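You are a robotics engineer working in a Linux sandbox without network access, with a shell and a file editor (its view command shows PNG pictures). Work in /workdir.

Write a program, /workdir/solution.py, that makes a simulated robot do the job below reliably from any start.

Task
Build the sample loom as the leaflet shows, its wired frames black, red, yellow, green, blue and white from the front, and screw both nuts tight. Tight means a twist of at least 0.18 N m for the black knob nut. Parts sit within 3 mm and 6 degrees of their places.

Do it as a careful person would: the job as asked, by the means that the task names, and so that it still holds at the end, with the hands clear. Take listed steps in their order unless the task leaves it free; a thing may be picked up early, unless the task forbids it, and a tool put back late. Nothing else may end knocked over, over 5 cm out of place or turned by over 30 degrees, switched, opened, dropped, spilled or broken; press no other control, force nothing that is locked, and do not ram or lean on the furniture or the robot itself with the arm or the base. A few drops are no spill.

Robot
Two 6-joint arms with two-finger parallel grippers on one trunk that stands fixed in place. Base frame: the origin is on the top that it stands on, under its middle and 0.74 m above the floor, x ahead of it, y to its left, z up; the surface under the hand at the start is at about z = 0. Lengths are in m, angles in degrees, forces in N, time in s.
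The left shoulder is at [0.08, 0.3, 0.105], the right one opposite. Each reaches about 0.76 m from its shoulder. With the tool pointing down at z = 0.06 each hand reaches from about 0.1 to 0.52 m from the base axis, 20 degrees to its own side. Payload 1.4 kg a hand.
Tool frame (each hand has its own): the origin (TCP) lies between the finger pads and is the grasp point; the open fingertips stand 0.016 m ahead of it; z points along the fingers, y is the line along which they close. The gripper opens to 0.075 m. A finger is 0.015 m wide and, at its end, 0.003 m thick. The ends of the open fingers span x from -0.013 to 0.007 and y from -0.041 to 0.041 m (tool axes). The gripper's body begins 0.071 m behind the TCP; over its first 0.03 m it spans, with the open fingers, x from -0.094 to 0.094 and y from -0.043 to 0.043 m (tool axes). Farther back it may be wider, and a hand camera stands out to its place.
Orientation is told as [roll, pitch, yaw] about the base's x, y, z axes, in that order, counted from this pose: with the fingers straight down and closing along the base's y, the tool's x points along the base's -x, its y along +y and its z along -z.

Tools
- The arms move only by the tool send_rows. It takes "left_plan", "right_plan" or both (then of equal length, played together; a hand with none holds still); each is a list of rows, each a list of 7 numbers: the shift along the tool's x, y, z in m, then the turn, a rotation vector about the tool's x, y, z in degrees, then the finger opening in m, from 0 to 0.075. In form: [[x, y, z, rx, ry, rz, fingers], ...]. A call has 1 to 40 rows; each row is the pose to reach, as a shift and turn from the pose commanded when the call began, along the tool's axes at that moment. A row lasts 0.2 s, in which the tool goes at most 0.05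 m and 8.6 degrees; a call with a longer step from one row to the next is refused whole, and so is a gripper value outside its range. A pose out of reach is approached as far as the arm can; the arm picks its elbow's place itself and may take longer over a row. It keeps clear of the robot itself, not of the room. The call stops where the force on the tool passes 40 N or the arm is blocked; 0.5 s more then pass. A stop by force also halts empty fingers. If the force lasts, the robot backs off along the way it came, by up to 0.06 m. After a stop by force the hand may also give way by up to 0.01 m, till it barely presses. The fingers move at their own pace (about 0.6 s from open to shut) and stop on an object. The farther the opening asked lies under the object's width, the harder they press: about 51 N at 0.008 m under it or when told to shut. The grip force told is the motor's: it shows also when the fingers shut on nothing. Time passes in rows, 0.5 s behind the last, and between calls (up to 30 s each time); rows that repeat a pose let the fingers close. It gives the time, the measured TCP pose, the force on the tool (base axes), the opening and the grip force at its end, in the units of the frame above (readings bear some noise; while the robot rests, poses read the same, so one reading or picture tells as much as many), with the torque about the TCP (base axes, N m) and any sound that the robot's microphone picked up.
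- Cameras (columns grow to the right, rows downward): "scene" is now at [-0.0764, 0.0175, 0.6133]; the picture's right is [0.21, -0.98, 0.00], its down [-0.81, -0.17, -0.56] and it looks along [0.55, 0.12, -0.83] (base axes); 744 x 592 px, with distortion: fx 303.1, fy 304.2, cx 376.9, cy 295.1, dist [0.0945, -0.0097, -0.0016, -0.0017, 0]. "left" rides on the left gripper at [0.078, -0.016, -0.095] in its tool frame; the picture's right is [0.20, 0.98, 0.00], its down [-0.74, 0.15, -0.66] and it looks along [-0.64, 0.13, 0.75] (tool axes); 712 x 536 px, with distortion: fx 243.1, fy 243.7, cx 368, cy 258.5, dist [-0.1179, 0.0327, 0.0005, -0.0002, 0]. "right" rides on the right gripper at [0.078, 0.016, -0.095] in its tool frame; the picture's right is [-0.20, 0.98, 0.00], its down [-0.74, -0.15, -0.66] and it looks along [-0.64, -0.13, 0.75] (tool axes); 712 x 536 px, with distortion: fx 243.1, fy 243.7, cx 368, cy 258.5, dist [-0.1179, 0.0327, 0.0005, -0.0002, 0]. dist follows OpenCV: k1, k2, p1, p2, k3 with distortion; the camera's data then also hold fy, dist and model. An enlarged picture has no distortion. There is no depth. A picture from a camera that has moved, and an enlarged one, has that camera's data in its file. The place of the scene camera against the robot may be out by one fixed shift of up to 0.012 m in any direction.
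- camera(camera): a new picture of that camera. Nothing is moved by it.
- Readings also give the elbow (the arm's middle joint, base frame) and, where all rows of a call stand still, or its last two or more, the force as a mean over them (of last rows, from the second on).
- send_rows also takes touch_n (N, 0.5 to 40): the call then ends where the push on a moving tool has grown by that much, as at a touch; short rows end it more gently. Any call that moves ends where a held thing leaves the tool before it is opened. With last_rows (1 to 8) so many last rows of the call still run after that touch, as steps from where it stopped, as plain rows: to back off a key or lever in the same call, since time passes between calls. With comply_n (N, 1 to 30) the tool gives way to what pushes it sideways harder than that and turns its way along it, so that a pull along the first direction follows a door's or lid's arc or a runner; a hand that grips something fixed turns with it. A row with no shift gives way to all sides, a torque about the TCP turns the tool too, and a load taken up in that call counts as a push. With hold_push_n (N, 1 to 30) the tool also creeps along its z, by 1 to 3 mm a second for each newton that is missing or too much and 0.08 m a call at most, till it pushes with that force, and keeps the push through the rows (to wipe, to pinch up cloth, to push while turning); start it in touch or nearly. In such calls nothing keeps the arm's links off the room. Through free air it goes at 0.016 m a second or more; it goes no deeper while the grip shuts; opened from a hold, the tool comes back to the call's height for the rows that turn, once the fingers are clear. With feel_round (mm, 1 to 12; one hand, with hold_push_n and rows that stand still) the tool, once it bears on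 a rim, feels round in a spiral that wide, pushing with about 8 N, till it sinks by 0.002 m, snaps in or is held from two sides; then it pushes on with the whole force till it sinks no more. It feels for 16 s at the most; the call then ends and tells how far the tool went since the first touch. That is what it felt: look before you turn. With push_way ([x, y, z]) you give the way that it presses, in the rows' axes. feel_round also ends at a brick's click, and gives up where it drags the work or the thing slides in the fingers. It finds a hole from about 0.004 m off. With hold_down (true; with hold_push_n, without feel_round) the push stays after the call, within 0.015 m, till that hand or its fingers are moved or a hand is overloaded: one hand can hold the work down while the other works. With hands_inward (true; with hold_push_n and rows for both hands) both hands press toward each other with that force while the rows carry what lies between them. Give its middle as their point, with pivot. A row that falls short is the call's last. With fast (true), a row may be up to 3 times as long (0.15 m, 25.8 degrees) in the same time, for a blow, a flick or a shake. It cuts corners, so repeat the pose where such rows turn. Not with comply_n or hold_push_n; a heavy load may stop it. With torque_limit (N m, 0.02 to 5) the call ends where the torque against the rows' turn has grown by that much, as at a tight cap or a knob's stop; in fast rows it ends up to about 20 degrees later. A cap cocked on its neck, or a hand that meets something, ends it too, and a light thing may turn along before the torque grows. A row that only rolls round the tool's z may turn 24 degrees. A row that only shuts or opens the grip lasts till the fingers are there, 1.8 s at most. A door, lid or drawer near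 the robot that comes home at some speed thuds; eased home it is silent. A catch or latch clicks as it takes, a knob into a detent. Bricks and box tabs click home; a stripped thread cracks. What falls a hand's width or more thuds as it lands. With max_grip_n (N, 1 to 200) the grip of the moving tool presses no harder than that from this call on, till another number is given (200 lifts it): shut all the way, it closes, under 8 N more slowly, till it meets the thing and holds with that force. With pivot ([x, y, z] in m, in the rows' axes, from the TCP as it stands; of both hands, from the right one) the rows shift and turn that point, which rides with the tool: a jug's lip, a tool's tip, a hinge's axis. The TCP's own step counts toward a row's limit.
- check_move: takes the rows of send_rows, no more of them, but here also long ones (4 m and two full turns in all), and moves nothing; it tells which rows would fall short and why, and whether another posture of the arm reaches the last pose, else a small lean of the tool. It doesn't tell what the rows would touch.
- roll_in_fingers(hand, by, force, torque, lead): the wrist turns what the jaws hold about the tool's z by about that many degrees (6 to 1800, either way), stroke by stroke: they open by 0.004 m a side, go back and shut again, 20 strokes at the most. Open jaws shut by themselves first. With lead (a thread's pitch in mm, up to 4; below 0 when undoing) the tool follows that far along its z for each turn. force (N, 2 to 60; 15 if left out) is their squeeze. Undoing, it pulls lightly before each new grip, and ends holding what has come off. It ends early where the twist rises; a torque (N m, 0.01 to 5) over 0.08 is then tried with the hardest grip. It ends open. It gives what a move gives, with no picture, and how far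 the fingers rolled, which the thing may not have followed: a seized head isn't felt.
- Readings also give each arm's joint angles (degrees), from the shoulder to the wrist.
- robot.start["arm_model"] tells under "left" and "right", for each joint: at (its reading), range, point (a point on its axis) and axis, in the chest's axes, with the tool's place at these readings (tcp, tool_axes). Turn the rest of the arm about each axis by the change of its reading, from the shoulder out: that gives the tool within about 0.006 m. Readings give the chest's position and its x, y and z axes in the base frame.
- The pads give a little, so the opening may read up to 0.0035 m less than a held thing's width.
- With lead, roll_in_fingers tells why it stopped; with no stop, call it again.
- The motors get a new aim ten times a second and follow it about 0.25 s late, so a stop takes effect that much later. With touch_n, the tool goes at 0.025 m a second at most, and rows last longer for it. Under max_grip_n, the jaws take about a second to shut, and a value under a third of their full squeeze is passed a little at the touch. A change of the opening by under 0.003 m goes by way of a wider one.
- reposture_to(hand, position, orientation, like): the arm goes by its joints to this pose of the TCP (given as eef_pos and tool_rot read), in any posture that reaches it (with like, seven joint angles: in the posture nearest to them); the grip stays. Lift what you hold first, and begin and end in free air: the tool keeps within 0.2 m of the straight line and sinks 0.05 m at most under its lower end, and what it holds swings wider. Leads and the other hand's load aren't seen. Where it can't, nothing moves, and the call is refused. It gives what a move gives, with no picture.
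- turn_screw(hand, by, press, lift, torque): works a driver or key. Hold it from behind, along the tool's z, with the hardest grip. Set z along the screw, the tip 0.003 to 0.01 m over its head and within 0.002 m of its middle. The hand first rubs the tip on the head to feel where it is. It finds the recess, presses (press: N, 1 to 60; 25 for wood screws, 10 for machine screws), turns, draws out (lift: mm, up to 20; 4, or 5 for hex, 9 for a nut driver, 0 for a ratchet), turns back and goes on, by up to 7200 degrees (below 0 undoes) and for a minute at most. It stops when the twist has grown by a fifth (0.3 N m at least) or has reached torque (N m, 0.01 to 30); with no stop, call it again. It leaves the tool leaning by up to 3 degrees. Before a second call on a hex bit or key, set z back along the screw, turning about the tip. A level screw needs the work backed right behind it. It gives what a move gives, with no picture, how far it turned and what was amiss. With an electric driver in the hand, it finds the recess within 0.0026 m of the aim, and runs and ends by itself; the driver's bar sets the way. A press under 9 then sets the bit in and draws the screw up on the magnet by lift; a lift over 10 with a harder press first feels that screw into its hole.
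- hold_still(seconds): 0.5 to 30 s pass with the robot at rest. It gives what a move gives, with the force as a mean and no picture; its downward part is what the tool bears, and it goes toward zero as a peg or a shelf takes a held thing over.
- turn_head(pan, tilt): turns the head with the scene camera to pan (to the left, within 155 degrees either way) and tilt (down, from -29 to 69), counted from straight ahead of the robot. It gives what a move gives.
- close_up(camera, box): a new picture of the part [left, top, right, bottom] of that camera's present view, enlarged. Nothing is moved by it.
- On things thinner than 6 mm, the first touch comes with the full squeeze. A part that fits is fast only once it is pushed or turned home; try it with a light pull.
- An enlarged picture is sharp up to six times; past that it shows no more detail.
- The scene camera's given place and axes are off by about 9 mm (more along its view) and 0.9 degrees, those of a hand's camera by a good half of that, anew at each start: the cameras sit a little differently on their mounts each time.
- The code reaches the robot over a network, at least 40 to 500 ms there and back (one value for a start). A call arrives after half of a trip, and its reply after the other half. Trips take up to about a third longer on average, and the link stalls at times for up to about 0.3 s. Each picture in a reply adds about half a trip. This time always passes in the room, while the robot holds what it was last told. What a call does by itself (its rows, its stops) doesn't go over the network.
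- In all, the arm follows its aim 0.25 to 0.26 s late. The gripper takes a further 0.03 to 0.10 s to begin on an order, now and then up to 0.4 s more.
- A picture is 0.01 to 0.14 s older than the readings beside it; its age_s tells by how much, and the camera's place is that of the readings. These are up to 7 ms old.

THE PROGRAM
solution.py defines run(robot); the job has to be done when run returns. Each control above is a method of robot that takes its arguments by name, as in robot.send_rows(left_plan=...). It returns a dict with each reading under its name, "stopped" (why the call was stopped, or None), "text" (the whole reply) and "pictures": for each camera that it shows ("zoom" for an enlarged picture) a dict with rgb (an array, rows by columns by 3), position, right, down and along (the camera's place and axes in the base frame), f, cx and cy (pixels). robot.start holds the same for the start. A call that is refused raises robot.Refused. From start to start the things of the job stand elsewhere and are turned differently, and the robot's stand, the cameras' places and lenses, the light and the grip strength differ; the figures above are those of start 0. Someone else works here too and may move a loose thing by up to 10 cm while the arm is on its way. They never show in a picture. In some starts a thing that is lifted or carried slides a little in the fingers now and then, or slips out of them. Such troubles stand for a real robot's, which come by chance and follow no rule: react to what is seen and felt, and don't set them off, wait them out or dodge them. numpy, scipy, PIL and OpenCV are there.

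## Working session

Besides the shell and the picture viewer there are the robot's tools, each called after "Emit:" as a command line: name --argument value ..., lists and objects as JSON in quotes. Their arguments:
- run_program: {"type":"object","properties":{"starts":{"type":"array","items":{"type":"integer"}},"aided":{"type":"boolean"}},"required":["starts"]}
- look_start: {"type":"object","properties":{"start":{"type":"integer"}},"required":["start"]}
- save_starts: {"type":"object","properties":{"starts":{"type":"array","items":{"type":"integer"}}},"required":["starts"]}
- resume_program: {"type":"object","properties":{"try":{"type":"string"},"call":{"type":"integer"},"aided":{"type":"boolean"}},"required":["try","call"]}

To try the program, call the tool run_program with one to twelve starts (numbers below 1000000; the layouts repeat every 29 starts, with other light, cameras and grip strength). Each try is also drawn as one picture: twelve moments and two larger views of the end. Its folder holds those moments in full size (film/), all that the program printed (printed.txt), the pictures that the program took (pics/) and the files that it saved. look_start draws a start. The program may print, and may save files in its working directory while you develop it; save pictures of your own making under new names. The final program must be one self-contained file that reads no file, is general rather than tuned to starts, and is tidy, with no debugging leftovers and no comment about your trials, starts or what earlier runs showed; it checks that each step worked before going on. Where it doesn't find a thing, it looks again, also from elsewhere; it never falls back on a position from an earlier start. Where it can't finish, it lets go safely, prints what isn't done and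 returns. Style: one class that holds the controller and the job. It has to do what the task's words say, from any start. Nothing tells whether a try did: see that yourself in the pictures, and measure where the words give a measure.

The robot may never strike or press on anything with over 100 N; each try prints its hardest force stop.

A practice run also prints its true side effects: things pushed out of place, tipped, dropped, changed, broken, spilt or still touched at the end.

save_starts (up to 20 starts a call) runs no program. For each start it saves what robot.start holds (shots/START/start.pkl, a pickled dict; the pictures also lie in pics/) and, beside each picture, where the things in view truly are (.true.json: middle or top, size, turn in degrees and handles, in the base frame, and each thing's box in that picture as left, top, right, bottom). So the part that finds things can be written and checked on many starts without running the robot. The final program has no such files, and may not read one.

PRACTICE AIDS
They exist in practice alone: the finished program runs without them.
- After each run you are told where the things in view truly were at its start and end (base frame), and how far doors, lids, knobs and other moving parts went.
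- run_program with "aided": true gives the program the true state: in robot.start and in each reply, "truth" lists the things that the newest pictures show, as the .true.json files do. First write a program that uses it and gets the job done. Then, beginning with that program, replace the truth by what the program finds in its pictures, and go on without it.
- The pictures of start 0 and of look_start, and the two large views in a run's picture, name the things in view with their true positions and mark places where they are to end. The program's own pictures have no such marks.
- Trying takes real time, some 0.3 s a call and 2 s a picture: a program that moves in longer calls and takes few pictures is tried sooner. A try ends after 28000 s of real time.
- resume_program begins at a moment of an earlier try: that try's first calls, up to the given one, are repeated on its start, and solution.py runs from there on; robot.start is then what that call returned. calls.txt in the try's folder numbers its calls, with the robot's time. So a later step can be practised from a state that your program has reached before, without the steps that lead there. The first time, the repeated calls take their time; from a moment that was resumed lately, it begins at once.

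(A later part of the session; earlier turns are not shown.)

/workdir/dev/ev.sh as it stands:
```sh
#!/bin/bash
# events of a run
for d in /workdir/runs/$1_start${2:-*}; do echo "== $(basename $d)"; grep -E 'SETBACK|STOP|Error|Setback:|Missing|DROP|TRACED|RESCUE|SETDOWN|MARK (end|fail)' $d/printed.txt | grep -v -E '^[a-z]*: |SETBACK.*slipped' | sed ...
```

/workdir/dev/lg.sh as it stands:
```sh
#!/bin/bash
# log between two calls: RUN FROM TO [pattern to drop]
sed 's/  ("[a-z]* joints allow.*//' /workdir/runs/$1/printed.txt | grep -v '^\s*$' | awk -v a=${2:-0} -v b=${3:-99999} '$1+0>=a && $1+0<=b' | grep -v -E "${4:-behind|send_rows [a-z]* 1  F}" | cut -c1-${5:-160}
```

```bash
cd /workdir; dev/ev.sh 029 49 140 30; dev/ev.sh 029 50 140 30; dev/ev.sh 029 56 140 20
```

```text
== 029_start49
129 SETBACK warp it does not lie in its seat
498 DROP black 29 29 [321 37 144]
523 TRACED black True [322 35 88 ] up [0.07 0.1 0.99] [0.62 0.62 0.57 0.57] cpu 28
552 SETBACK black the base is not where it was
562 SETBACK black the arm was stopped on its way
620 SETBACK black not found: base
630 . send_rows left 40 w 0.0 42 STOP stopped in row 18 (left hand): the held thing left the tool; the commanded pose is now the measured on
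690 SETBACK black not found: base
744 SETBACK black not found: base
744 MARK fail
lib.Setback: black
== 029_start50
750 TRACED black True [543 278 3.66] up [-0.88 0. 0.47] [0.59 0.51 0.47 0.42] cpu 33
750 SETBACK black no grip reaches both the part and its place
766 TRACED black False [543 278 3.66] up [-0.88 0. 0.47] [0.35 0.33 0.32 0.28] cpu 33
786 TRACED black False [543 278 3.66] up [-0.88 0. 0.47] [0.25 0.25 0.24 0.23] cpu 31
814 TRACED black False [543 278 3.66] up [-0.88 0. 0.47] [0.36 0.32 0.29 0.28] cpu 22
855 SETBACK black not found: black
870 TRACED black False [543 278 3.66] up [-0.88 0. 0.47] [0.32 0.25 0.25 0.23] cpu 32
890 TRACED black True [541 237 3.73] up [-0.86 0. 0.51] [0.6 0.54 0.53 0.25] cpu 28
890 SETBACK black no grip reaches both the part and its place
909 TRACED black False [541 237 3.73] up [-0.86 0. 0.51] [0.38 0.37 0.32 0.3 ] cpu 30
928 TRACED black True [542 290 3.77] up [-0.91 -0.01 0.41] [0.57 0.5 0.44 0.27] cpu 24
928 SETBACK black no grip reaches both the part and its place
943 TRACED black True [536 310 9.05] up [-0.98 0. 0.18] [0.58 0.43 0.24 0.21] cpu 35
943 SETBACK black no grip reaches both the part and its place
959 TRACED black False [536 310 9.05] up [-0.98 0. 0.18] [0.25 0.25 0.23 0.22] cpu 30
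979 TRACED black True [541 264 4.38] up [-0.86 0.02 0.51] [0.57 0.56 0.46 0.31] cpu 31
979 SETBACK black no grip reaches both the part and its place
994 TRACED black True [327 30 117] up [ 0.67 -0.74 0.08] [0.49 0.48 0.46 0.43] cpu 29
1000 SETBACK black it is not between the fingers
1023 TRACED black False [334 38 103] up [ 0.56 -0.83 -0.06] [0.39 0.38 0.36 0.35] cpu 24
1043 TRACED black True [538 251 6.35] up [-0.97 0.02 0.24] [0.43 0.26 0.25 0.24] cpu 25
1043 SETBACK black no grip reaches both the part and its place
1058 TRACED black True [330 104 111] up [ 0.65 0.73 -0.21] [0.46 0.46 0.43 0.43] cpu 27
1058 PICK black right cost 2.2 RESCUE w 6 lift [-51 0. 61]
1065 SETBACK black it is not where it was
1086 TRACED black False [330 104 111] up [ 0.65 0.73 -0.21] [0.4 0.36 0.36 0.35] cpu 24
1106 TRACED black True [544 309 1.62] up [-0.85 -0.02 0.52] [0.6 0.52 0.22 0.21] cpu 25
1106 SETBACK black no grip reaches both the part and its place
1106 MARK fail
lib.Setback: black
== 029_start56
32 DROP side 28 29 [384 -12 52]
58 TRACED side True [384 -10 26] up [-0. 0.26 0.97] [0.68 0.68 0.68 0.68] cpu 46
182 SETBACK cloth it is not where it was
656 DROP nut 26 31 [402 -5.75 217]
681 TRACED nut False [402 -5.91 218] up [0.15 0.11 0.98] [0.34 0.34 0.33 0.33] cpu 38
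717 TRACED nut False [402 -5.93 217] up [0.16 0.11 0.98] [0.31 0.3 0.27 0.27] cpu 34
758 SETBACK nut not found: nut
778 TRACED nut False [402 -5.96 217] up [0.16 0.1 0.98] [0.35 0.35 0.34 0.29] cpu 36
814 TRACED nut False [402 -5.97 217] up [0.16 0.1 0.98] [0.38 0.33 0.27 0.26] cpu 33
855 SETBACK nut not found: nut
875 TRACED nut False [402 -5.99 217] up [0.16 0.1 0.98] [0.35 0.34 0.32 0.3 ] cpu 37
911 TRACED nut False [402 -5.99 217] up [0.16 0.1 0.98] [0.33 0.33 0.32 0.31] cpu 31
952 SETBACK nut not found: nut
952 MARK fail
lib.Setback: nut
```

```bash
cd /workdir; dev/ev.sh 029 50 140 200 | head -32; dev/lg.sh 029_start49 495 562 'behind|reposture|rack\+' 170 | grep -v 'send_rows.* 1  F' | head -60
```

```text
== 029_start50
64 DROP side 19 30 [379 168 206]
88 TRACED side True [404 226 17] up [-0.02 1. 0.07] [0.86 0.86 0.86 0.86] cpu 48
88 PICK side left cost 1.8 RESCUE w 39 lift [ 0. 0. 30]
116 SETDOWN side [377 67 16] up [-0. 0. 1.] yaw -1
201 DROP cloth 10 15 [244 46 130]
226 TRACED cloth True [193 73 15] up [-0. -0. 1.] [0.59 0.59 0.59 0.59] cpu 12
318 SETBACK bar it does not lie in its seat
414 DROP blue 11 25 [ 438 -117 162 ]
438 TRACED blue True [ 446 -119 21] up [-0.99 -0.16 -0. ] [0.76 0.76 0.73 0.35] cpu 22
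438 PICK blue right cost 8.2 RESCUE w 22 lift [ 0. 0. 110]
463 SETDOWN blue [108 7.84 5. ] up [-1. 0. 0.] yaw -32
525 DROP green 13 25 [495 -52 256]
550 TRACED green True [ 529 -148 5.5 ] up [ 0.01 -0. 1. ] [0.61 0.61 0.61 0.32] cpu 21
697 SETBACK black it is not where it was
719 TRACED black False [ 528 -148 5.26] up [-0.01 0. 1. ] [0.32 0.25 0.21 0.21] cpu 25
735 TRACED black True [539 255 5.7 ] up [-0.97 0.01 0.24] [0.43 0.38 0.25 0.24] cpu 30
735 SETBACK black no grip reaches both the part and its place
750 TRACED black True [543 278 3.66] up [-0.88 0. 0.47] [0.59 0.51 0.47 0.42] cpu 33
750 SETBACK black no grip reaches both the part and its place
766 TRACED black False [543 278 3.66] up [-0.88 0. 0.47] [0.35 0.33 0.32 0.28] cpu 33
786 TRACED black False [543 278 3.66] up [-0.88 0. 0.47] [0.25 0.25 0.24 0.23] cpu 31
814 TRACED black False [543 278 3.66] up [-0.88 0. 0.47] [0.36 0.32 0.29 0.28] cpu 22
855 SETBACK black not found: black
870 TRACED black False [543 278 3.66] up [-0.88 0. 0.47] [0.32 0.25 0.25 0.23] cpu 32
890 TRACED black True [541 237 3.73] up [-0.86 0. 0.51] [0.6 0.54 0.53 0.25] cpu 28
890 SETBACK black no grip reaches both the part and its place
909 TRACED black False [541 237 3.73] up [-0.86 0. 0.51] [0.38 0.37 0.32 0.3 ] cpu 30
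928 TRACED black True [542 290 3.77] up [-0.91 -0.01 0.41] [0.57 0.5 0.44 0.27] cpu 24
928 SETBACK black no grip reaches both the part and its place
943 TRACED black True [536 310 9.05] up [-0.98 0. 0.18] [0.58 0.43 0.24 0.21] cpu 35
943 SETBACK black no grip reaches both the part and its place
 495  710.4    . send_rows right 1 {'max_grip_n': 200} F [-0.1, 1.4, 1.8] M [-0.12, 0.04, -0.02] w 0.0209 54.7 
 496  712.5    . send_rows right 7  F [-0.1, 0.2, -1.8] M [-0.02, 0.0, 0.01] w 0.0209 55.1 
 497  712.5   see right black OK score 0.69 sup 0.70 n 615  [-0.0 -0.0 -0.3 | -0.03 -0.25 0.12] cpu 0.4
 498  720.2    . send_rows right 30  F [-0.1, -0.9, -0.2] M [-0.01, 0.03, 0.05] w 0.0209 54.7 
 498  720.2 DROP black 29 29 [321.1   37.33 144.55]
 500  722.3 SETBACK black it slipped out of the fingers
 501  723.3    . send_rows right 1 {'max_grip_n': 200} F [0.1, 0.9, -0.9] M [0.02, 0.0, -0.03] w 0.0338 0.0 
 502  725.2    . send_rows right 6  F [-0.2, -2.0, -2.9] M [0.0, 0.0, 0.03] w 0.0338 0.0 
 502  725.2 MARK s11_14
 502  725.2 TRACK black [322.1   38.13 145.8 ]
 503  733.9    . send_rows right 40  F [0.9, -1.7, 2.6] M [-0.01, -0.01, -0.04] w 0.0338 0.0 
 504  735.6    . send_rows right 5  F [-0.2, -3.7, 2.6] M [0.02, -0.01, 0.01] w 0.0338 0.0 
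 507  745.0    . send_rows right 37  F [1.3, -0.2, 1.6] M [0.03, -0.02, -0.02] w 0.0749 0.0 
 508  747.0    . send_rows right 7  F [-1.1, -0.4, -1.0] M [0.04, 0.02, -0.01] w 0.0749 0.0 
 511  756.2    . send_rows right 35  F [-1.2, 0.7, -1.8] M [-0.05, 0.04, 0.0] w 0.0749 0.0 
 512  758.4    . send_rows right 8  F [0.8, 0.4, -0.8] M [-0.02, 0.06, -0.02] w 0.0749 0.0 
 514  766.6    . send_rows left 33  F [0.9, -0.4, 2.0] M [0.01, 0.01, 0.01] w 0.0749 0.0 
 515  769.3    . send_rows left 10  F [0.2, -0.6, 2.0] M [0.01, -0.02, -0.01] w 0.0749 0.0 
 518  773.2    . send_rows left 9  F [-2.5, -0.5, -0.8] M [-0.01, 0.02, 0.02] w 0.0749 0.1 
 521  779.8    . send_rows left 23  F [0.7, -0.5, 0.5] M [-0.02, 0.02, -0.04] w 0.0749 0.0 
 523  780.7 TRACED black True [322.42  35.89  88.1 ] up [0.07 0.1  0.99] [0.62 0.62 0.57 0.57] cpu 28
 523  780.7 PICK black left cost 1.1  grip [-6.36  0.   80.63] [ 0.71  0.   -0.71] [0. 1. 0.] w 22 lift [ 0.  0. 60.]
 524  809.6    . send_rows left 11  F [-1.1, 1.0, 0.5] M [0.0, 0.05, -0.01] w 0.0461 0.1 
 526  810.5   see left black OK score 0.61 sup 0.61 n 622  [1.5 0.5 0.2 | -0.17 -0.30 0.39] cpu 0.7
 526  810.5   settled [-1.0 -1.5 -0.2 | -0.27 0.59 -0.36]
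 527  813.1    . send_rows left 6  F [0.5, -1.9, 0.8] M [-0.01, 0.02, -0.03] w 0.0461 0.1 
 528  813.1   see left black OK score 0.62 sup 0.62 n 623  [-0.1 0.1 0.1 | 0.00 0.07 -0.06] cpu 0.2
 535  819.3   settled [1.1 0.1 0.9 | -0.01 -0.11 0.30]
 536  820.8    . send_rows left 1 {'max_grip_n': 200} F [0.4, -1.0, -0.7] M [-0.04, 0.0, -0.01] w 0.0209 55.4 
 537  823.6    . send_rows left 11  F [-0.2, 1.3, -6.8] M [0.18, -0.21, 0.14] w 0.0209 55.2 
 538  823.6   see left black OK score 0.60 sup 0.60 n 617  [0.6 0.1 -0.4 | -0.05 -0.62 -0.11] cpu 0.4
 539  826.7    . send_rows left 9  F [-0.4, -2.0, -1.9] M [0.18, -0.27, 0.04] w 0.0209 55.4 
 541  827.6   see left black OK score 0.56 sup 0.58 n 616  [2.9 0.5 -0.0 | 0.31 -2.25 0.63] cpu 0.1
 542  827.6   see left base+side+side FAIL score 0.39 sup 0.43 n 772 wide 0.37 [0.0 0.0 0.0 | 0.00 0.00 0.00] cpu 2.2
 542  827.6   see left black OK score 0.58 sup 0.59 n 617  [0.0 0.3 0.0 | 0.20 -0.08 0.37] cpu 0.2
 543  827.6   see scene base+side+side OK score 0.42 sup 0.45 n 908 wide 0.41 [0.4 -0.0 -0.1 | -0.01 0.01 -0.02] cpu 1.4
 543  827.6   see scene black OK score 0.54 sup 0.55 n 437  [-1.7 -1.4 -0.5 | 0.18 0.33 -0.50] cpu 0.1
 543  827.6  at [-1.1 2.1 85.1 | 2.98 -0.47 0.02] +- [0.3 0.1 0.3 | 0.12 0.10 0.12] in hand [-2.4 0.0 0.0 | 0.58 2.80 0.17]
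 544  833.5    . send_rows left 3  F [0.1, -1.0, -2.8] M [0.22, -0.22, 0.07] w 0.0209 55.3 
 545  834.7    . send_rows left 3  F [0.0, 0.1, -5.9] M [0.21, -0.2, 0.08] w 0.0209 54.9 
 550  838.9   settled [-4.6 8.4 -4.5 | 1.86 1.19 0.05]
 551  838.9   see left base+side+side FAIL score 0.25 sup 0.31 n 842 wide 0.26 [0.0 0.0 0.0 | 0.00 0.00 0.00] cpu 1.4
 551  838.9   see left black OK score 0.57 sup 0.59 n 613  [2.0 0.3 -0.1 | 0.15 -1.45 0.45] cpu 0.1
 552  838.9   see scene base+side+side FAIL score 0.25 sup 0.26 n 927 wide 0.25 [0.0 0.0 0.0 | 0.00 0.00 0.00] cpu 1.3
 552  838.9   see scene black OK score 0.55 sup 0.55 n 503  [0.2 1.0 0.3 | 0.46 -0.29 -0.08] cpu 0.1
 552  838.9 SETBACK black the base is not where it was
 553  843.4    . send_rows left 3  F [0.3, 0.6, -5.0] M [0.17, -0.25, 0.09] w 0.0209 54.3 
 553  843.4 MARK s11_15
 554  852.1    . send_rows left 40  F [0.9, -2.4, -2.7] M [0.01, -0.01, -0.03] w 0.0212 55.6 
 555  854.2    . send_rows left 7  F [0.7, -2.4, -2.2] M [0.03, 0.04, -0.01] w 0.0212 55.4 
 559  855.0   find base False  
 559  855.0   find base False  
 560  869.8    . send_rows left 40  F [0.8, 0.5, 0.4] M [0.0, 0.0, 0.02] w 0.0212 54.7  ('left hand out of reach, approached as far as the arm can', 'row 25 (row 25: join
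 562  871.5 SETBACK black the arm was stopped on its way
 562  871.5 MARK s11_16
```

```bash
cd /workdir; ls; ls dev dev/src 2>/dev/null; ls src 2>/dev/null; wc -l dev/src/*.py src/*.py 2>/dev/null; cat solution.py | head -30
```

```text
dev
pics
runs
shots
solution.py
src
src_019
src_024
src_027
start0
dev:
__pycache__
a.png
a0.png
a1.png
a2.png
a7.png
b.png
ba.py
build.py
c1.py
c2.py
c3.py
dims.pkl
dl.py
dv.py
dw.py
e1.py
e2.py
ed.py
ev.sh
f1.py
f2.py
f3.py
f4.py
f5.py
fing.pkl
g1.py
g2.py
g3.py
gd.py
go.py
h1.py
h2.py
j1.py
j2.py
j3.py
j4.py
k0.py
lg.sh
lib.py
m0.png
m1.py
m12.png
m18.png
m2.py
m24.png
m3.py
m4.py
m6.png
mont.py
n1.py
p1.py
p2.py
p3.py
pc.py
pm.py
q1.py
q2.py
q5.py
q6.py
q7.py
q8.py
r1.py
r2.py
reach.py
s1.py
s2.py
sb.sh
sc.py
self.pkl
show.py
summ.py
t1.py
u0.py
u1.py
u10.py
u11.py
u12.py
u13.py
u14.py
u15.py
u16.py
u17.py
u2.py
u3.py
u4.py
u5.py
u6.py
u7.py
u8.py
u9.py
vt.py
a_geometry.py
b_solids.py
c_kit.py
d_vision.py
e1_search.py
e2_trace.py
f1_grips.py
f2_paths.py
g_robot.py
h_look.py
i_plan.py
j_job.py
   203 src/a_geometry.py
   140 src/b_solids.py
   169 src/c_kit.py
   258 src/d_vision.py
    93 src/e1_search.py
   152 src/e2_trace.py
   116 src/f1_grips.py
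   104 src/f2_paths.py
   361 src/g_robot.py
   189 src/h_look.py
   135 src/i_plan.py
   414 src/j_job.py
  2334 total
import sys; sys.path.insert(0,'/workdir/dev')
from dw import *
def run(robot):
    b,k=begin(robot,None); b.__class__=Dropper; b.drop=None; k0=k
    try:
        if k is None: b.insist('rise',b.first_move); b.insist('survey',b.survey); k=0
        for i in range(k,15):
            rng=np.random.default_rng([start_number(),i]); u=rng.random()
            if rng.random()<(0.2) and i!=k0: b.drop=-rng.uniform(0.7,1) if u<0.12 else 1.0 if u>0.82 else rng.uniform(0.1,1)
            b.insist(STEPS[i][0],b.fit_part,*STEPS[i])
        b.mark('end',15)
        if 15==15: b.insist('leave',b.leave)
    except Exception as e:
        b.mark('fail',k); print(traceback.format_exc()[-700:])
    print('\n'*40+' '*3000)
```

```bash
cd /workdir; cat src/a_geometry.py src/b_solids.py src/c_kit.py
```

```text
"""Builds the sample loom with two soft arms, by looking at every step.

The parts are known as solids. Their edges are fitted to the cameras' pictures, which tells where
they are and where each hand truly is; the hands then close the gap that is seen.
Lengths are in metres and angles in degrees, but the drawings of the parts are in millimetres.
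"""
import itertools
from types import SimpleNamespace

import cv2
import numpy as np
from scipy.optimize import linear_sum_assignment
from scipy.spatial import cKDTree
from scipy.spatial.transform import Rotation

MM = 0.001
DEG = np.pi / 180


# ---------------------------------------------------------------- poses

def rot(axis, angle):
    """Rotation about 'x', 'y' or 'z'; angle may be an array."""
    angle = np.asarray(angle, float) * DEG
    k = 'xyz'.index(axis)
    i, j = (k + 1) % 3, (k + 2) % 3
    R = np.zeros(angle.shape + (3, 3))
    R[..., k, k] = 1
    R[..., i, i] = R[..., j, j] = np.cos(angle)
    R[..., j, i] = np.sin(angle)
    R[..., i, j] = -np.sin(angle)
    return R


def pose(place=(0, 0, 0), R=np.eye(3)):
    place, R = np.asarray(place, float), np.asarray(R, float)
    T = np.zeros(np.broadcast_shapes(place.shape[:-1], R.shape[:-2]) + (4, 4))
    T[..., :3, :3], T[..., :3, 3], T[..., 3, 3] = R, place, 1
    return T


def inverse(T):
    R = np.swapaxes(T[..., :3, :3], -1, -2)
    return pose(-(R @ T[..., :3, 3:])[..., 0], R)


def carry(T, points):
    """Points of a body in the frame that the body's pose T is told in."""
    return points @ np.swapaxes(T[..., :3, :3], -1, -2) + T[..., None, :3, 3]


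def nudge(step):
    """The pose for a shift and a rotation vector (radians)."""
    step = np.asarray(step, float)
    return pose(step[..., :3], Rotation.from_rotvec(step[..., 3:]).as_matrix())


def gap(A, B):
    """The shift and rotation vector (radians), in A's axes, that lead from A to B."""
    D = inverse(A) @ B
    return np.concatenate([D[..., :3, 3], Rotation.from_matrix(D[..., :3, :3]).as_rotvec()], -1)


def adjoint(T):
    """Turns a small shift and turn, told in the axes of a frame at T, into the axes that T is told in."""
    R = T[:3, :3]
    return np.block([[R, np.cross(T[:3, 3], R.T).T], [np.zeros((3, 3)), R]])


def between(A, B, shares):
    return A @ nudge(np.outer(shares, gap(A, B)))


def raised(T, height):
    return pose((0, 0, height)) @ T


def heading(T):
    return np.arctan2(T[1, 0], T[0, 0]) / DEG


def unit(v):
    return v / np.maximum(np.linalg.norm(v, axis=-1, keepdims=True), 1e-12)


def facing(place, target):
    """A pose at a place whose z axis points at the target."""
    z = unit(target - place)
    x = unit(np.cross([0.01, 0.02, 1], z))
    return pose(place, np.stack([x, np.cross(z, x), z], -1))


def sizes(shift, turn):
    """Six figures for a pose, from millimetres and degrees given for each axis or for all three."""
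    return np.r_[np.ones(3) * shift * MM, np.ones(3) * turn * DEG]


def spread(shift, turn):
    return np.diag(sizes(shift, turn) ** 2)


def offset(x=0.0, y=0.0, z=0.0, roll=0.0, pitch=0.0, yaw=0.0):
    """A pose from millimetres and degrees."""
    return pose(np.array([x, y, z]) * MM, rot('z', yaw) @ rot('y', pitch) @ rot('x', roll))


# ---------------------------------------------------------------- the arm

SIDE = {'left': 1, 'right': -1}
DOWN = np.diag([-1.0, 1.0, -1.0])
FOOT = {hand: np.array([0.06, 0.3 * side, 0]) for hand, side in SIDE.items()}
TRUNK = np.array([0, 0, 0.045])
SHOULDER = np.array([0.02, 0, 0.105])
UPPER_ARM = np.array([0, 0, 0.264])
FOREARM = np.array([0.245, 0, 0.06])
WRIST = np.array([0, 0, -0.074])
TOOL = np.array([0.044, 0, 0.1663])
OPEN = 0.075
FOREARM_BALLS = np.array([(0, 0, z, 0.045) for z in (0, 0.06, 0.12, 0.18, 0.25)])
HAND_MIDDLE = np.array([[-0.035, 0, -0.1]])
BEND = np.arctan2(FOREARM[2], FOREARM[0]) / DEG
JOINT_LOW = np.array([-148, -88, BEND + 12, -88, -88, -118])
JOINT_HIGH = np.array([148, 118, 175, 88, 88, 118])
JOINT_PLAY = np.array([0.25, 0.29, 0.46, 0.5, 0.38, 0.35])
PLAY_PER_LOAD = np.array([0, 0.57, 0, 0, 0, 0])
STOP_SCATTER = np.array([0.06, 0.12, 0.12, 0.1, 0.08, 0.08])


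def read_pose(reply, hand):
    turn = Rotation.from_euler('xyz', reply[hand + '_tool_rot'], degrees=True)
    return pose(reply[hand + '_eef_pos'], turn.as_matrix() @ DOWN)


def tool_pose(place, yaw=0.0, tilt=0.0):
    """The tool over a place; a positive tilt swings the fingers away from the hand's camera."""
    return pose(place, rot('z', yaw) @ rot('y', -np.asarray(tilt, float)) @ DOWN)


def arm_chain(hand, q):
    """Points on the six joint axes, those axes and the tool's pose at the joint angles q."""
    q = np.moveaxis(np.asarray(q, float), -1, 0)
    swing = rot('z', q[0])
    upper = swing @ rot('y', q[1])
    fore = swing @ rot('y', q[1] + q[2] - 90)
    wrist = swing @ rot('y', q[1] + q[2] + q[3] - 180)
    hand_axes = wrist @ rot('x', q[4])
    R = hand_axes @ rot('z', q[5]) @ DOWN
    shoulder = FOOT[hand] + swing @ SHOULDER
    elbow = shoulder + upper @ UPPER_ARM
    knuckle = elbow + fore @ FOREARM
    centre = knuckle + wrist @ WRIST
    points = np.stack([FOOT[hand] + 0 * centre, shoulder, elbow, knuckle, centre, centre], -2)
    axes = np.stack([swing[..., 2], *[swing[..., 1]] * 3, wrist[..., 0], hand_axes[..., 2]], -2)
    return points, axes, pose(centre + R @ TOOL, R)


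def forward(hand, q):
    return arm_chain(hand, q)[2]


def jacobian(hand, q):
    """The tool's shift and turn, in its own axes, for each radian of each joint."""
    points, axes, T = arm_chain(hand, q)
    return np.hstack([np.cross(axes, T[:3, 3] - points) @ T[:3, :3], axes @ T[:3, :3]]).T


def joint_angles(hand, T):
    """Joint angles, elbow up, for tool poses; the arm is stretched toward those out of reach."""
    centre = T[..., :3, 3] - T[..., :3, :3] @ TOOL - FOOT[hand]
    swing = np.arctan2(centre[..., 1], centre[..., 0]) / DEG
    R = rot('z', -swing) @ T[..., :3, :3] @ DOWN
    pitch = np.arctan2(R[..., 0, 2], R[..., 2, 2])
    lean = -np.arcsin(np.clip(R[..., 1, 2], -1, 1))
    roll = np.arctan2(R[..., 1, 0], R[..., 1, 1])
    out = np.hypot(centre[..., 0], centre[..., 1]) - WRIST[2] * np.sin(pitch) - SHOULDER[0]
    up = centre[..., 2] - WRIST[2] * np.cos(pitch) - SHOULDER[2]
    a, b = np.linalg.norm(UPPER_ARM), np.linalg.norm(FOREARM)
    elbow = np.arccos(np.clip((out ** 2 + up ** 2 - a * a - b * b) / (2 * a * b), -1, 1))
    q2 = (np.arctan2(out, up) - np.arctan2(b * np.sin(elbow), a + b * np.cos(elbow))) / DEG
    q3 = elbow / DEG + BEND
    return np.stack([swing, q2, q3, pitch / DEG + 180 - q2 - q3, lean / DEG, roll / DEG], -1)


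def weight_on_joints(hand, q):
    """About how hard the arm's own weight twists each joint, in kilogram metres."""
    points, axes, T = arm_chain(hand, q)
    masses = [(3, 1.0, points[..., 2, :]), (4, 0.9, points[..., 3, :]), (6, 1.0, carry(T, HAND_MIDDLE)[..., 0, :])]
    return sum(mass * (np.arange(6) < joints) * np.cross(place[..., None, :] - points, axes)[..., 2]
               for joints, mass, place in masses)


def upper_arm_gap(hand, q, balls):
    """How far balls (centre, radius) that ride on the tool stay from the same arm's upper arm, in each posture."""
    points, _, tools = arm_chain(hand, q)
    places, way = carry(tools, balls[:, :3]) - points[:, 1:2], unit(points[:, 2:3] - points[:, 1:2])
    along = np.clip((places * way).sum(-1, keepdims=True), 0, UPPER_ARM[2])
    return (np.linalg.norm(places - along * way, axis=-1) - balls[:, 3]).min(-1) - 0.042


def leeway(q):
    """Degrees left to the nearest end of a joint's range; below zero the pose is out of reach."""
    return np.minimum(q - JOINT_LOW, JOINT_HIGH - q).min(-1)


# ---------------------------------------------------------------- solids

COLOURS = {
    'table': (140, 100, 55), 'cherry': (145, 90, 48), 'pine': (235, 178, 98), 'steel': (200, 175, 135),
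    'post': (160, 118, 78), 'label': (200, 70, 52), 'hole': (45, 33, 22), 'knob': (68, 60, 47),
    'finger': (85, 74, 58), 'purple': (140, 100, 105), 'white': (235, 205, 158), 'blue': (72, 88, 115),
    'green': (82, 120, 60), 'yellow': (250, 180, 42), 'red': (178, 62, 48), 'black': (68, 60, 47),
    'paper': (255, 240, 200), 'any': (141, 101, 56)}
MATERIALS = list(COLOURS)
CONVEX, CONCAVE, ROUND = range(3)


def prism(outline, axis, low, high, material, bevel=0.0, radius=0.0):
    """A convex outline drawn out along an axis; with a radius it stands for a cylinder."""
    k = 'xyz'.index(axis)
    ends = [np.insert(np.asarray(outline, float), k, end, axis=1) * MM for end in (low, high)]
    return loft(*ends, material, bevel, radius)


def loft(first, second, material, bevel=0.0, radius=0.0):
    """The convex solid between two outlines: its planes, and its edges with the faces they join."""
    middle = (first.mean(0) + second.mean(0)) / 2
    ahead = np.roll(first, -1, 0)
    normals = [np.cross(ahead - first, second - first)]
    normals += [np.cross(end[1] - end[0], end[2] - end[0])[None] for end in (first, second)]
    anchors = np.vstack([first, first[:1], second[:1]])
    normals = unit(np.vstack(normals))
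    normals *= np.sign(((anchors - middle) * normals).sum(1))[:, None]
    edges = []
    for i in range(len(first)):
        edges.append((first[i - 1], first[i], normals[:-2][i - 1], normals[-2], bevel * MM, CONVEX))
        edges.append((second[i - 1], second[i], normals[:-2][i - 1], normals[-1], bevel * MM, CONVEX))
        if not radius:
            edges.append((first[i], second[i], normals[:-2][i - 1], normals[i], bevel * MM, CONVEX))
    if radius:
        a, b = first.mean(0), second.mean(0)
        edges += [(*ends, normals[0], normals[0], radius * MM, ROUND) for ends in ((a, b), (b, a))]
    return SimpleNamespace(normals=normals, offsets=(normals * anchors).sum(1), edges=edges,
                           corners=np.vstack([first, second]), material=MATERIALS.index(material))


def box(x, y, z, material, bevel=0.0):
    """Each extent is a pair of ends, or one number for a half width about zero."""
    x, y, z = [(-e, e) if np.isscalar(e) else e for e in (x, y, z)]
    return prism([(x[0], y[0]), (x[1], y[0]), (x[1], y[1]), (x[0], y[1])], 'z', *z, material, bevel)


def polygon(centre, radius, sides):
    turn = (np.arange(sides) + 0.5) * 2 * np.pi / sides
    return np.add(centre, np.c_[np.cos(turn), np.sin(turn)] * radius / np.cos(np.pi / sides))


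def cylinder(centre, radius, axis, low, high, material, bevel=0.0, sides=16):
    return prism(polygon(centre, radius, sides), axis, low, high, material, bevel, radius)


def depth_outside(shape, points):
    """How far points lie outside a shape, or a little less; below zero they are inside."""
    beyond = points.astype('f4') @ shape.normals.T - shape.offsets
    return np.maximum.reduceat(beyond, shape.starts, axis=-1).min(-1)


def depth_inside(points, bodies):
    """How deep points lie in any of the bodies (shape, pose)."""
    depth = np.zeros(points.shape[:-1])
    for shape, T in bodies:
        local = carry(inverse(T), points)
        near = ((local > shape.low) & (local < shape.high)).all(-1)
        depth[near] = np.maximum(depth[near], -depth_outside(shape, local[near]))
    return depth


def filling(shape, count, rng):
    """Random points inside those solids of a shape that are of its main material."""
    points = rng.uniform(shape.low, shape.high, (8 * count, 3))
    depths = np.maximum.reduceat(points @ shape.normals.T - shape.offsets, shape.starts, axis=1)
    return points[depths[:, shape.materials == shape.materials[0]].min(1) < 0][:count]


def make_shape(solids, spacing=2.0):
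    """Joins solids into one shape, with sample points along the edges that remain on its outside."""
    counts = [len(s.offsets) for s in solids]
    corners = np.vstack([s.corners for s in solids])
    shape = SimpleNamespace(
        normals=np.vstack([s.normals for s in solids]).astype('f4'),
        offsets=np.concatenate([s.offsets for s in solids]).astype('f4'),
        starts=np.cumsum([0] + counts[:-1]), owner=np.repeat(np.arange(len(solids)), counts),
        materials=np.array([s.material for s in solids]), corners=corners,
        low=corners.min(0), high=corners.max(0))
    a, b, n1, n2, radius, kind = map(np.array, zip(*[e for s in solids for e in s.edges]))
    length = np.linalg.norm(b - a, axis=1)
    number = np.maximum(1, np.round(length / (spacing * MM))).astype(int)
    edge = np.repeat(np.arange(len(a)), number)
    share = np.concatenate([(np.arange(n) + 0.5) / n for n in number])
    points = a[edge] + (b - a)[edge] * share[:, None]
    n1, n2, radius, kind = n1[edge], n2[edge], radius[edge], kind[edge]
    skew = (n1 * n2).sum(1, keepdims=True)
    off1, off2 = unit(n1 - skew * n2), unit(n2 - skew * n1)
    covered1, covered2, buried = [depth_outside(shape, points + 0.04 * MM * way) < 0
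                                  for way in (n1 - off2, n2 - off1, unit(n1 + n2))]
    concave = (covered1 != covered2) & buried
    keep = (kind == ROUND) | concave | ~(covered1 | covered2 | buried)
    concave &= kind != ROUND
    n1, n2 = [np.where((concave & covered)[:, None], -n, n) for covered, n in ((covered1, n1), (covered2, n2))]
    radius, kind = np.where(concave, 0, radius), np.where(concave, CONCAVE, kind)
    inset = np.where(kind == CONVEX, radius, 0)[:, None] * (n1 + n2) / np.maximum(1 + skew, 0.2)
    shape.edges = SimpleNamespace(
        points=(points - inset)[keep], along=unit(b - a)[edge][keep], n1=n1[keep], n2=n2[keep],
        radius=radius[keep], kind=kind[keep], number=edge[keep], share=share[keep],
        length=(length / number)[edge][keep], slack=(np.where(kind == ROUND, 0.04, 0.6) * radius + 0.15 * MM)[keep])
    return shape


def cast(origin, rays, bodies):
    """Where rays first meet the bodies (shape, pose) or the table: distance, material, normal, body."""
    distance = np.where(rays[:, 2] < 0, -origin[2] / np.minimum(rays[:, 2], -1e-6), 9.0)
    material, met = np.zeros(len(rays), int), np.full(len(rays), -1)
    normal = np.tile([0.0, 0.0, 1.0], (len(rays), 1))
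    for index, (shape, T) in enumerate(bodies):
        start, ways = (origin - T[:3, 3]) @ T[:3, :3], rays @ T[:3, :3] + 1e-12
        slabs = (np.stack([shape.low, shape.high]) - start)[:, None] / ways
        near, far = slabs.min(0).max(1), slabs.max(0).min(1)
        which = np.flatnonzero((near <= far) & (far > 0) & (near < distance))
        if not len(which):
            continue
        slope = ways[which].astype('f4') @ shape.normals.T + np.float32(1e-12)
        reach = (shape.offsets - shape.normals @ start.astype('f4')) / slope
        entries = np.where(slope < 0, reach, -9)
        enter = np.maximum.reduceat(entries, shape.starts, axis=1)
        leave = np.minimum.reduceat(np.where(slope < 0, 9, reach), shape.starts, axis=1)
        enter[(enter > leave) | (enter < 0)] = 99
        solid, first = enter.argmin(1), enter.min(1)
        hit = first < distance[which]
        which, solid = which[hit], solid[hit]
        plane = np.where(shape.owner == solid[:, None], entries[hit], -99).argmax(1)
        distance[which], material[which], met[which] = first[hit], shape.materials[solid], index
        normal[which] = shape.normals[plane] @ T[:3, :3].T
    return distance, material, normal, met



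# ---------------------------------------------------------------- the kit and the hands, in millimetres

FRAMES = ('black', 'red', 'yellow', 'green', 'blue', 'white')
SLOTS = (-42, -24, -8, 8, 24, 42)
RACK_SLOTS = np.arange(6) * 35 - 87.5
STAND_SLOTS = (-26, 26)
GROOVE, STUD = 71, 101
BOTH = (1, -1)


def draw_base():
    solids = [box(137, 115, (0, 16), 'cherry', 2), box((-132.5, -112), 40, (16, 16.1), 'label')]
    for side in BOTH:
        y, post = side * GROOVE, (0, side * STUD)
        solids += [box(124.5, (y + s * 6.5, y + s * 14.3), (16, 26), 'cherry') for s in BOTH]
        solids += [box((s * 124.5, s * 132.7), (y - 14.3, y + 14.3), (16, 26), 'cherry') for s in BOTH]
        solids += [cylinder(post, 8.5, 'z', 16, 131.2, 'post'), cylinder(post, 8.5, 'z', 131.2, 131.3, 'steel'),
                   cylinder(post, 3.8, 'z', 131.3, 155, 'steel', 0.4, 12)]
    return solids


def draw_side():
    def column(a, b, top, chamfer=(0, 0)):
        right = [(b, top - 1.7), (b - 1.7, top)] if chamfer[1] else [(b, top)]
        left = [(a + 1.7, top), (a, top - 1.7)] if chamfer[0] else [(a, top)]
        return np.array([(a, 0), (b, 0), *right, *left])

    tooth = (1, 1)
    half = [column(4.65, 11.35, 30), column(11.35, 20.65, 115, tooth), column(20.65, 27.35, 30),
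            column(27.35, 38.65, 115, tooth), column(38.65, 45.35, 30), column(45.35, 56, 82, tooth),
            column(56, 74.7, 52, (0, 1)), column(74.7, 85.3, 30), column(85.3, 106.7, 64, tooth),
            column(106.7, 115.3, 48), column(115.3, 124, 64, tooth)]
    outlines = [column(-4.65, 4.65, 115, tooth)] + [outline * [s, 1] for outline in half for s in BOTH]
    return [prism(outline, 'y', -6, 6, 'pine', 0.2) for outline in outlines]


def draw_frame(colour):
    solids = [box(3, 54, (0, 10), colour, 0.6), box(3, 54, (52, 62), colour, 0.6), box(3, 11, (62, 82), colour, 0.6)]
    for s in BOTH:
        solids += [box(5, (s * 54, s * 64), (0, 62), colour, 0.8), box(3, (s * 64, s * 81), (0, 62), colour, 0.6)]
    return solids


def draw_beam(material, radius):
    solids = [cylinder((0, 0), radius, 'y', -54, 54, material)]
    for s in BOTH:
        solids += [prism(polygon((0, 0), 16, 8), 'y', s * 54, s * 62.3, 'cherry'),
                   cylinder((0, 0), 4.5, 'y', s * 62.3, s * 82.6, 'steel', sides=12)]
    return solids


def draw_rack():
    ends = np.c_[np.r_[-103.4, RACK_SLOTS + 3.5], np.r_[RACK_SLOTS - 3.5, 103.4]]
    return [box(103.4, 79, (0, 6), 'cherry', 0.8)] + [
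        box(x, (s * 67, s * 79), (6, 26), 'cherry', 0.8) for x in ends for s in BOTH]


def draw_full_rack():
    solids = draw_rack()
    for x in RACK_SLOTS:
        solids += [box((x - 3, x + 3), y, z, 'any', 0.6) for y, z in (
            (54, (6, 16)), (54, (58, 68)), (11, (68, 88)), ((-81, -54), (6, 68)), ((54, 81), (6, 68)))]
    return solids


def draw_stand():
    return [box(89.5, 44, (0, 6), 'cherry', 0.8)] + [
        box((s * 70, s * 89.5), y, (6, 26), 'cherry', 0.8) for y in ((-44, -33), (-19, 19), (33, 44)) for s in BOTH]


def make_kind(solids, hull, rest=0.0):
    """A shape with the boxes that enclose it and the height of its origin when it rests on the table."""
    shape = make_shape(solids)
    ends = np.array([[(-e, e) if np.isscalar(e) else sorted(e) for e in extents] for extents in hull]) * MM
    shape.middles, shape.halves, shape.rest = ends.mean(2), np.diff(ends)[..., 0] / 2, rest * MM
    grids = [np.array(list(itertools.product(*[np.linspace(a, b, int((b - a) / 0.012) + 2) for a, b in extents])))
             for extents in ends]
    shape.balls = np.pad(np.vstack(grids), ((0, 0), (0, 1)))
    return shape


def make_kit():
    frame_hull = [(3, 81, (0, 62)), (3, 11, (62, 82))] + [(5, (s * 54, s * 64), (0, 62)) for s in BOTH]
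    beam_ends = [(17, (s * 54, s * 62.3), 16) for s in BOTH] + [(5, 83, 5)]
    kit = {colour: make_kind(draw_frame(colour), frame_hull) for colour in FRAMES}
    kit['base'] = make_kind(draw_base(), [(137, 115, (0, 16))] + [extents for s in BOTH for extents in (
        (133, (s * 56, s * 86), (16, 26)), (8.5, (s * 92.5, s * 109.5), (16, 131)), (4, (s * 97, s * 105), (131, 155)))])
    kit['side'] = make_kind(draw_side(), [(124, 6, (0, 52)), (56, 6, (52, 82)), (38.7, 6, (82, 115))] + [
        ((s * 85, s * 124), 6, (52, 64)) for s in BOTH], 3)
    kit['bar'] = make_kind([box(8, 64, 8, 'pine', 1.4)] + [box(4, (s * 64, s * 81), 4, 'pine', 0.3) for s in BOTH],
                           [(8, 64, 8), (4, 81, 4)], 8)
    kit['cloth'] = make_kind(draw_beam('cherry', 11.3), [(11, 54, 11)] + beam_ends, 16)
    kit['warp'] = make_kind(draw_beam('purple', 14), [(14, 54, 14)] + beam_ends, 16)
    kit['rail'] = make_kind([box(20, 115, 6, 'cherry')] + [
        cylinder((0, s * STUD), 4.75, 'z', 6, 6.1, 'hole', sides=20) for s in BOTH], [(20, 115, 6)], 6)
    kit['nut'] = make_kind([cylinder((0, 0), radius, 'z', low, high, material, 0, 32) for radius, low, high, material in (
        (9.2, -8, -3, 'knob'), (14, -3, 7.9, 'knob'), (14.5, -2.5, 7.4, 'knob'), (4.6, 7.9, 8, 'hole'))],
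        [(14, 7, 8), (7, 14, 8), (11, 11, 8)], 8)
    kit['rack'] = make_kind(draw_rack(), [(104, 79, (0, 6))] + [(104, (s * 67, s * 79), (6, 26)) for s in BOTH])
    kit['full rack'] = make_kind(draw_full_rack(), [(104, 81, (0, 68))])
    kit['stand'] = make_kind(draw_stand(), [(90, 44, (0, 6))] + [((s * 70, s * 90), 44, (6, 26)) for s in BOTH])
    kit['leaflet'] = make_kind([prism([(0, 3), (1, 3), (149.5, 260), (148.5, 260)], 'y', -210, 210, 'paper')],
                               [((x, 150), 212, (0, (x + 15) * 1.75)) for x in range(0, 150, 15)])
    pole = [np.insert(polygon((x, 0), 22, 8), 2, z, axis=1) * MM for x, z in ((0, 10), (-100, 450))]
    kit['mast'] = make_kind([cylinder((0, 0), 52, 'z', 0, 10, 'finger'), loft(*pole, 'finger')],
                            [(48, 48, (0, 12)), (34, 34, (12, 70)), ((-70, 16), 28, (70, 200)), ((-140, -12), 28, (200, 600))])
    kit['foot'] = make_kind([box(36, 100, (0, 8), 'finger'), cylinder((0, 0), 38, 'z', 8, 140, 'finger')],
                            [(38, 100, (0, 10)), (48, 48, (10, 160))])
    kit['limb'] = make_kind([cylinder((0, 0), 38, 'z', -30, 215, 'paper', sides=8), box(50, 58, (215, 335), 'finger')],
                            [(42, 42, (-30, 215)), (55, 60, (215, 335))])
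    kit['palm'] = make_kind([box((-94, 15), 50, (-101, -66), 'finger'), cylinder((-44, 0), 34, 'z', -260, -101, 'finger')],
                            [((-94, 100), 55, (-260, 16))])
    for hand, side in itertools.product(SIDE, BOTH):
        kit[hand, side] = make_shape(draw_finger(side, side == SIDE[hand]))
    return kit


FINGER_LEVELS = (16, 2.5, -14.4, -46, -59)


def finger_section(z, wide):
    """A finger's far edge, near edge and thickness at a level of the tool's z; one of each pair is the wider."""
    far = np.interp(-z, (-16, -2.5, 100), (-3.9, -16.5, -89.3) if wide else (-3.9, -15.2, -70.5))
    return far, 6.1 + (0.08 if wide else 0.11) * (16 - z), np.interp(-z, (-16, 14.4, 46, 59), (3.4, 6.5, 16.1, 19.8))


def draw_finger(side, wide):
    rings = []
    for z in FINGER_LEVELS:
        far, near, thick = finger_section(z, wide)
        rings.append(np.array([(far, 0, z), (near, 0, z), (near, side * thick, z), (far, side * thick, z)]) * MM)
    return [loft(a, b, 'finger', 0.3) for a, b in zip(rings, rings[1:])]


def hand_balls(mount, opening):
    """Balls (centre, radius) that fill the fingers, and others that fill the gripper's body and its camera."""
    half, fingers = opening / MM / 2, []
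    for z in (14.5, 9, 3, -5, -14, -24, -35, -47, -58):
        far, near, thick = finger_section(z, True)
        for x in np.linspace(far + thick / 4, near - thick / 4, int((near - far) / (thick + 2)) + 2):
            fingers += [(x, s * (half + thick / 2), z, thick / 2) for s in BOTH]
    breadth = max(43, half + 20) - 11
    housing = [(x, y, -78, 12) for x in np.linspace(-83, 2, 7) for y in np.linspace(-breadth, breadth, 6)]
    housing += [(x, s * (half + 15), -63, 8) for x in np.linspace(-83, 6, 9) for s in BOTH]
    housing += [(-44, 0, -112, 42), (-44, 0, -145, 38), (-44, 0, -180, 48), (-85, 0, -105, 20)]
    camera = mount[:3, 3] / MM - 12 * mount[:3, 2]
    housing += [(*camera, 20)] + [(*place, 9) for place in np.linspace(camera, (-15, 0, -135), 7)]
    return np.array(fingers) * MM, np.array(housing) * MM


def clearance(tools, balls, obstacles, table=True):
    """The least gap between the balls, carried by each tool pose, and the obstacles (shape, pose)."""
    points, radii = carry(tools, balls[:, :3]).astype('f4'), balls[:, 3].astype('f4')
    least = (points[..., 2] - radii).min(-1) if table else np.full(len(tools), 1.0, 'f4')
    low, high = points.min(1) - 0.06, points.max(1) + 0.06
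    for shape, T in obstacles:
        middles, extents = carry(T, shape.middles), shape.halves @ np.abs(T[:3, :3].T)
        near = ((low[:, None] < middles + extents) & (high[:, None] > middles - extents)).all(-1)
        which = np.flatnonzero(near.any(1))
        if not len(which):
            continue
        local = T[:3, :3].T.astype('f4') @ np.swapaxes(points[which] - T[:3, 3].astype('f4'), 1, 2)
        for middle, half in zip(shape.middles[near.any(0)].astype('f4'), shape.halves[near.any(0)].astype('f4')):
            beyond = np.abs(local - middle[:, None]) - half[:, None]
            distance = np.sqrt((np.maximum(beyond, 0) ** 2).sum(1)) + np.minimum(beyond.max(1), 0)
            least[which] = np.minimum(least[which], (distance - radii).min(1))
    return least
```

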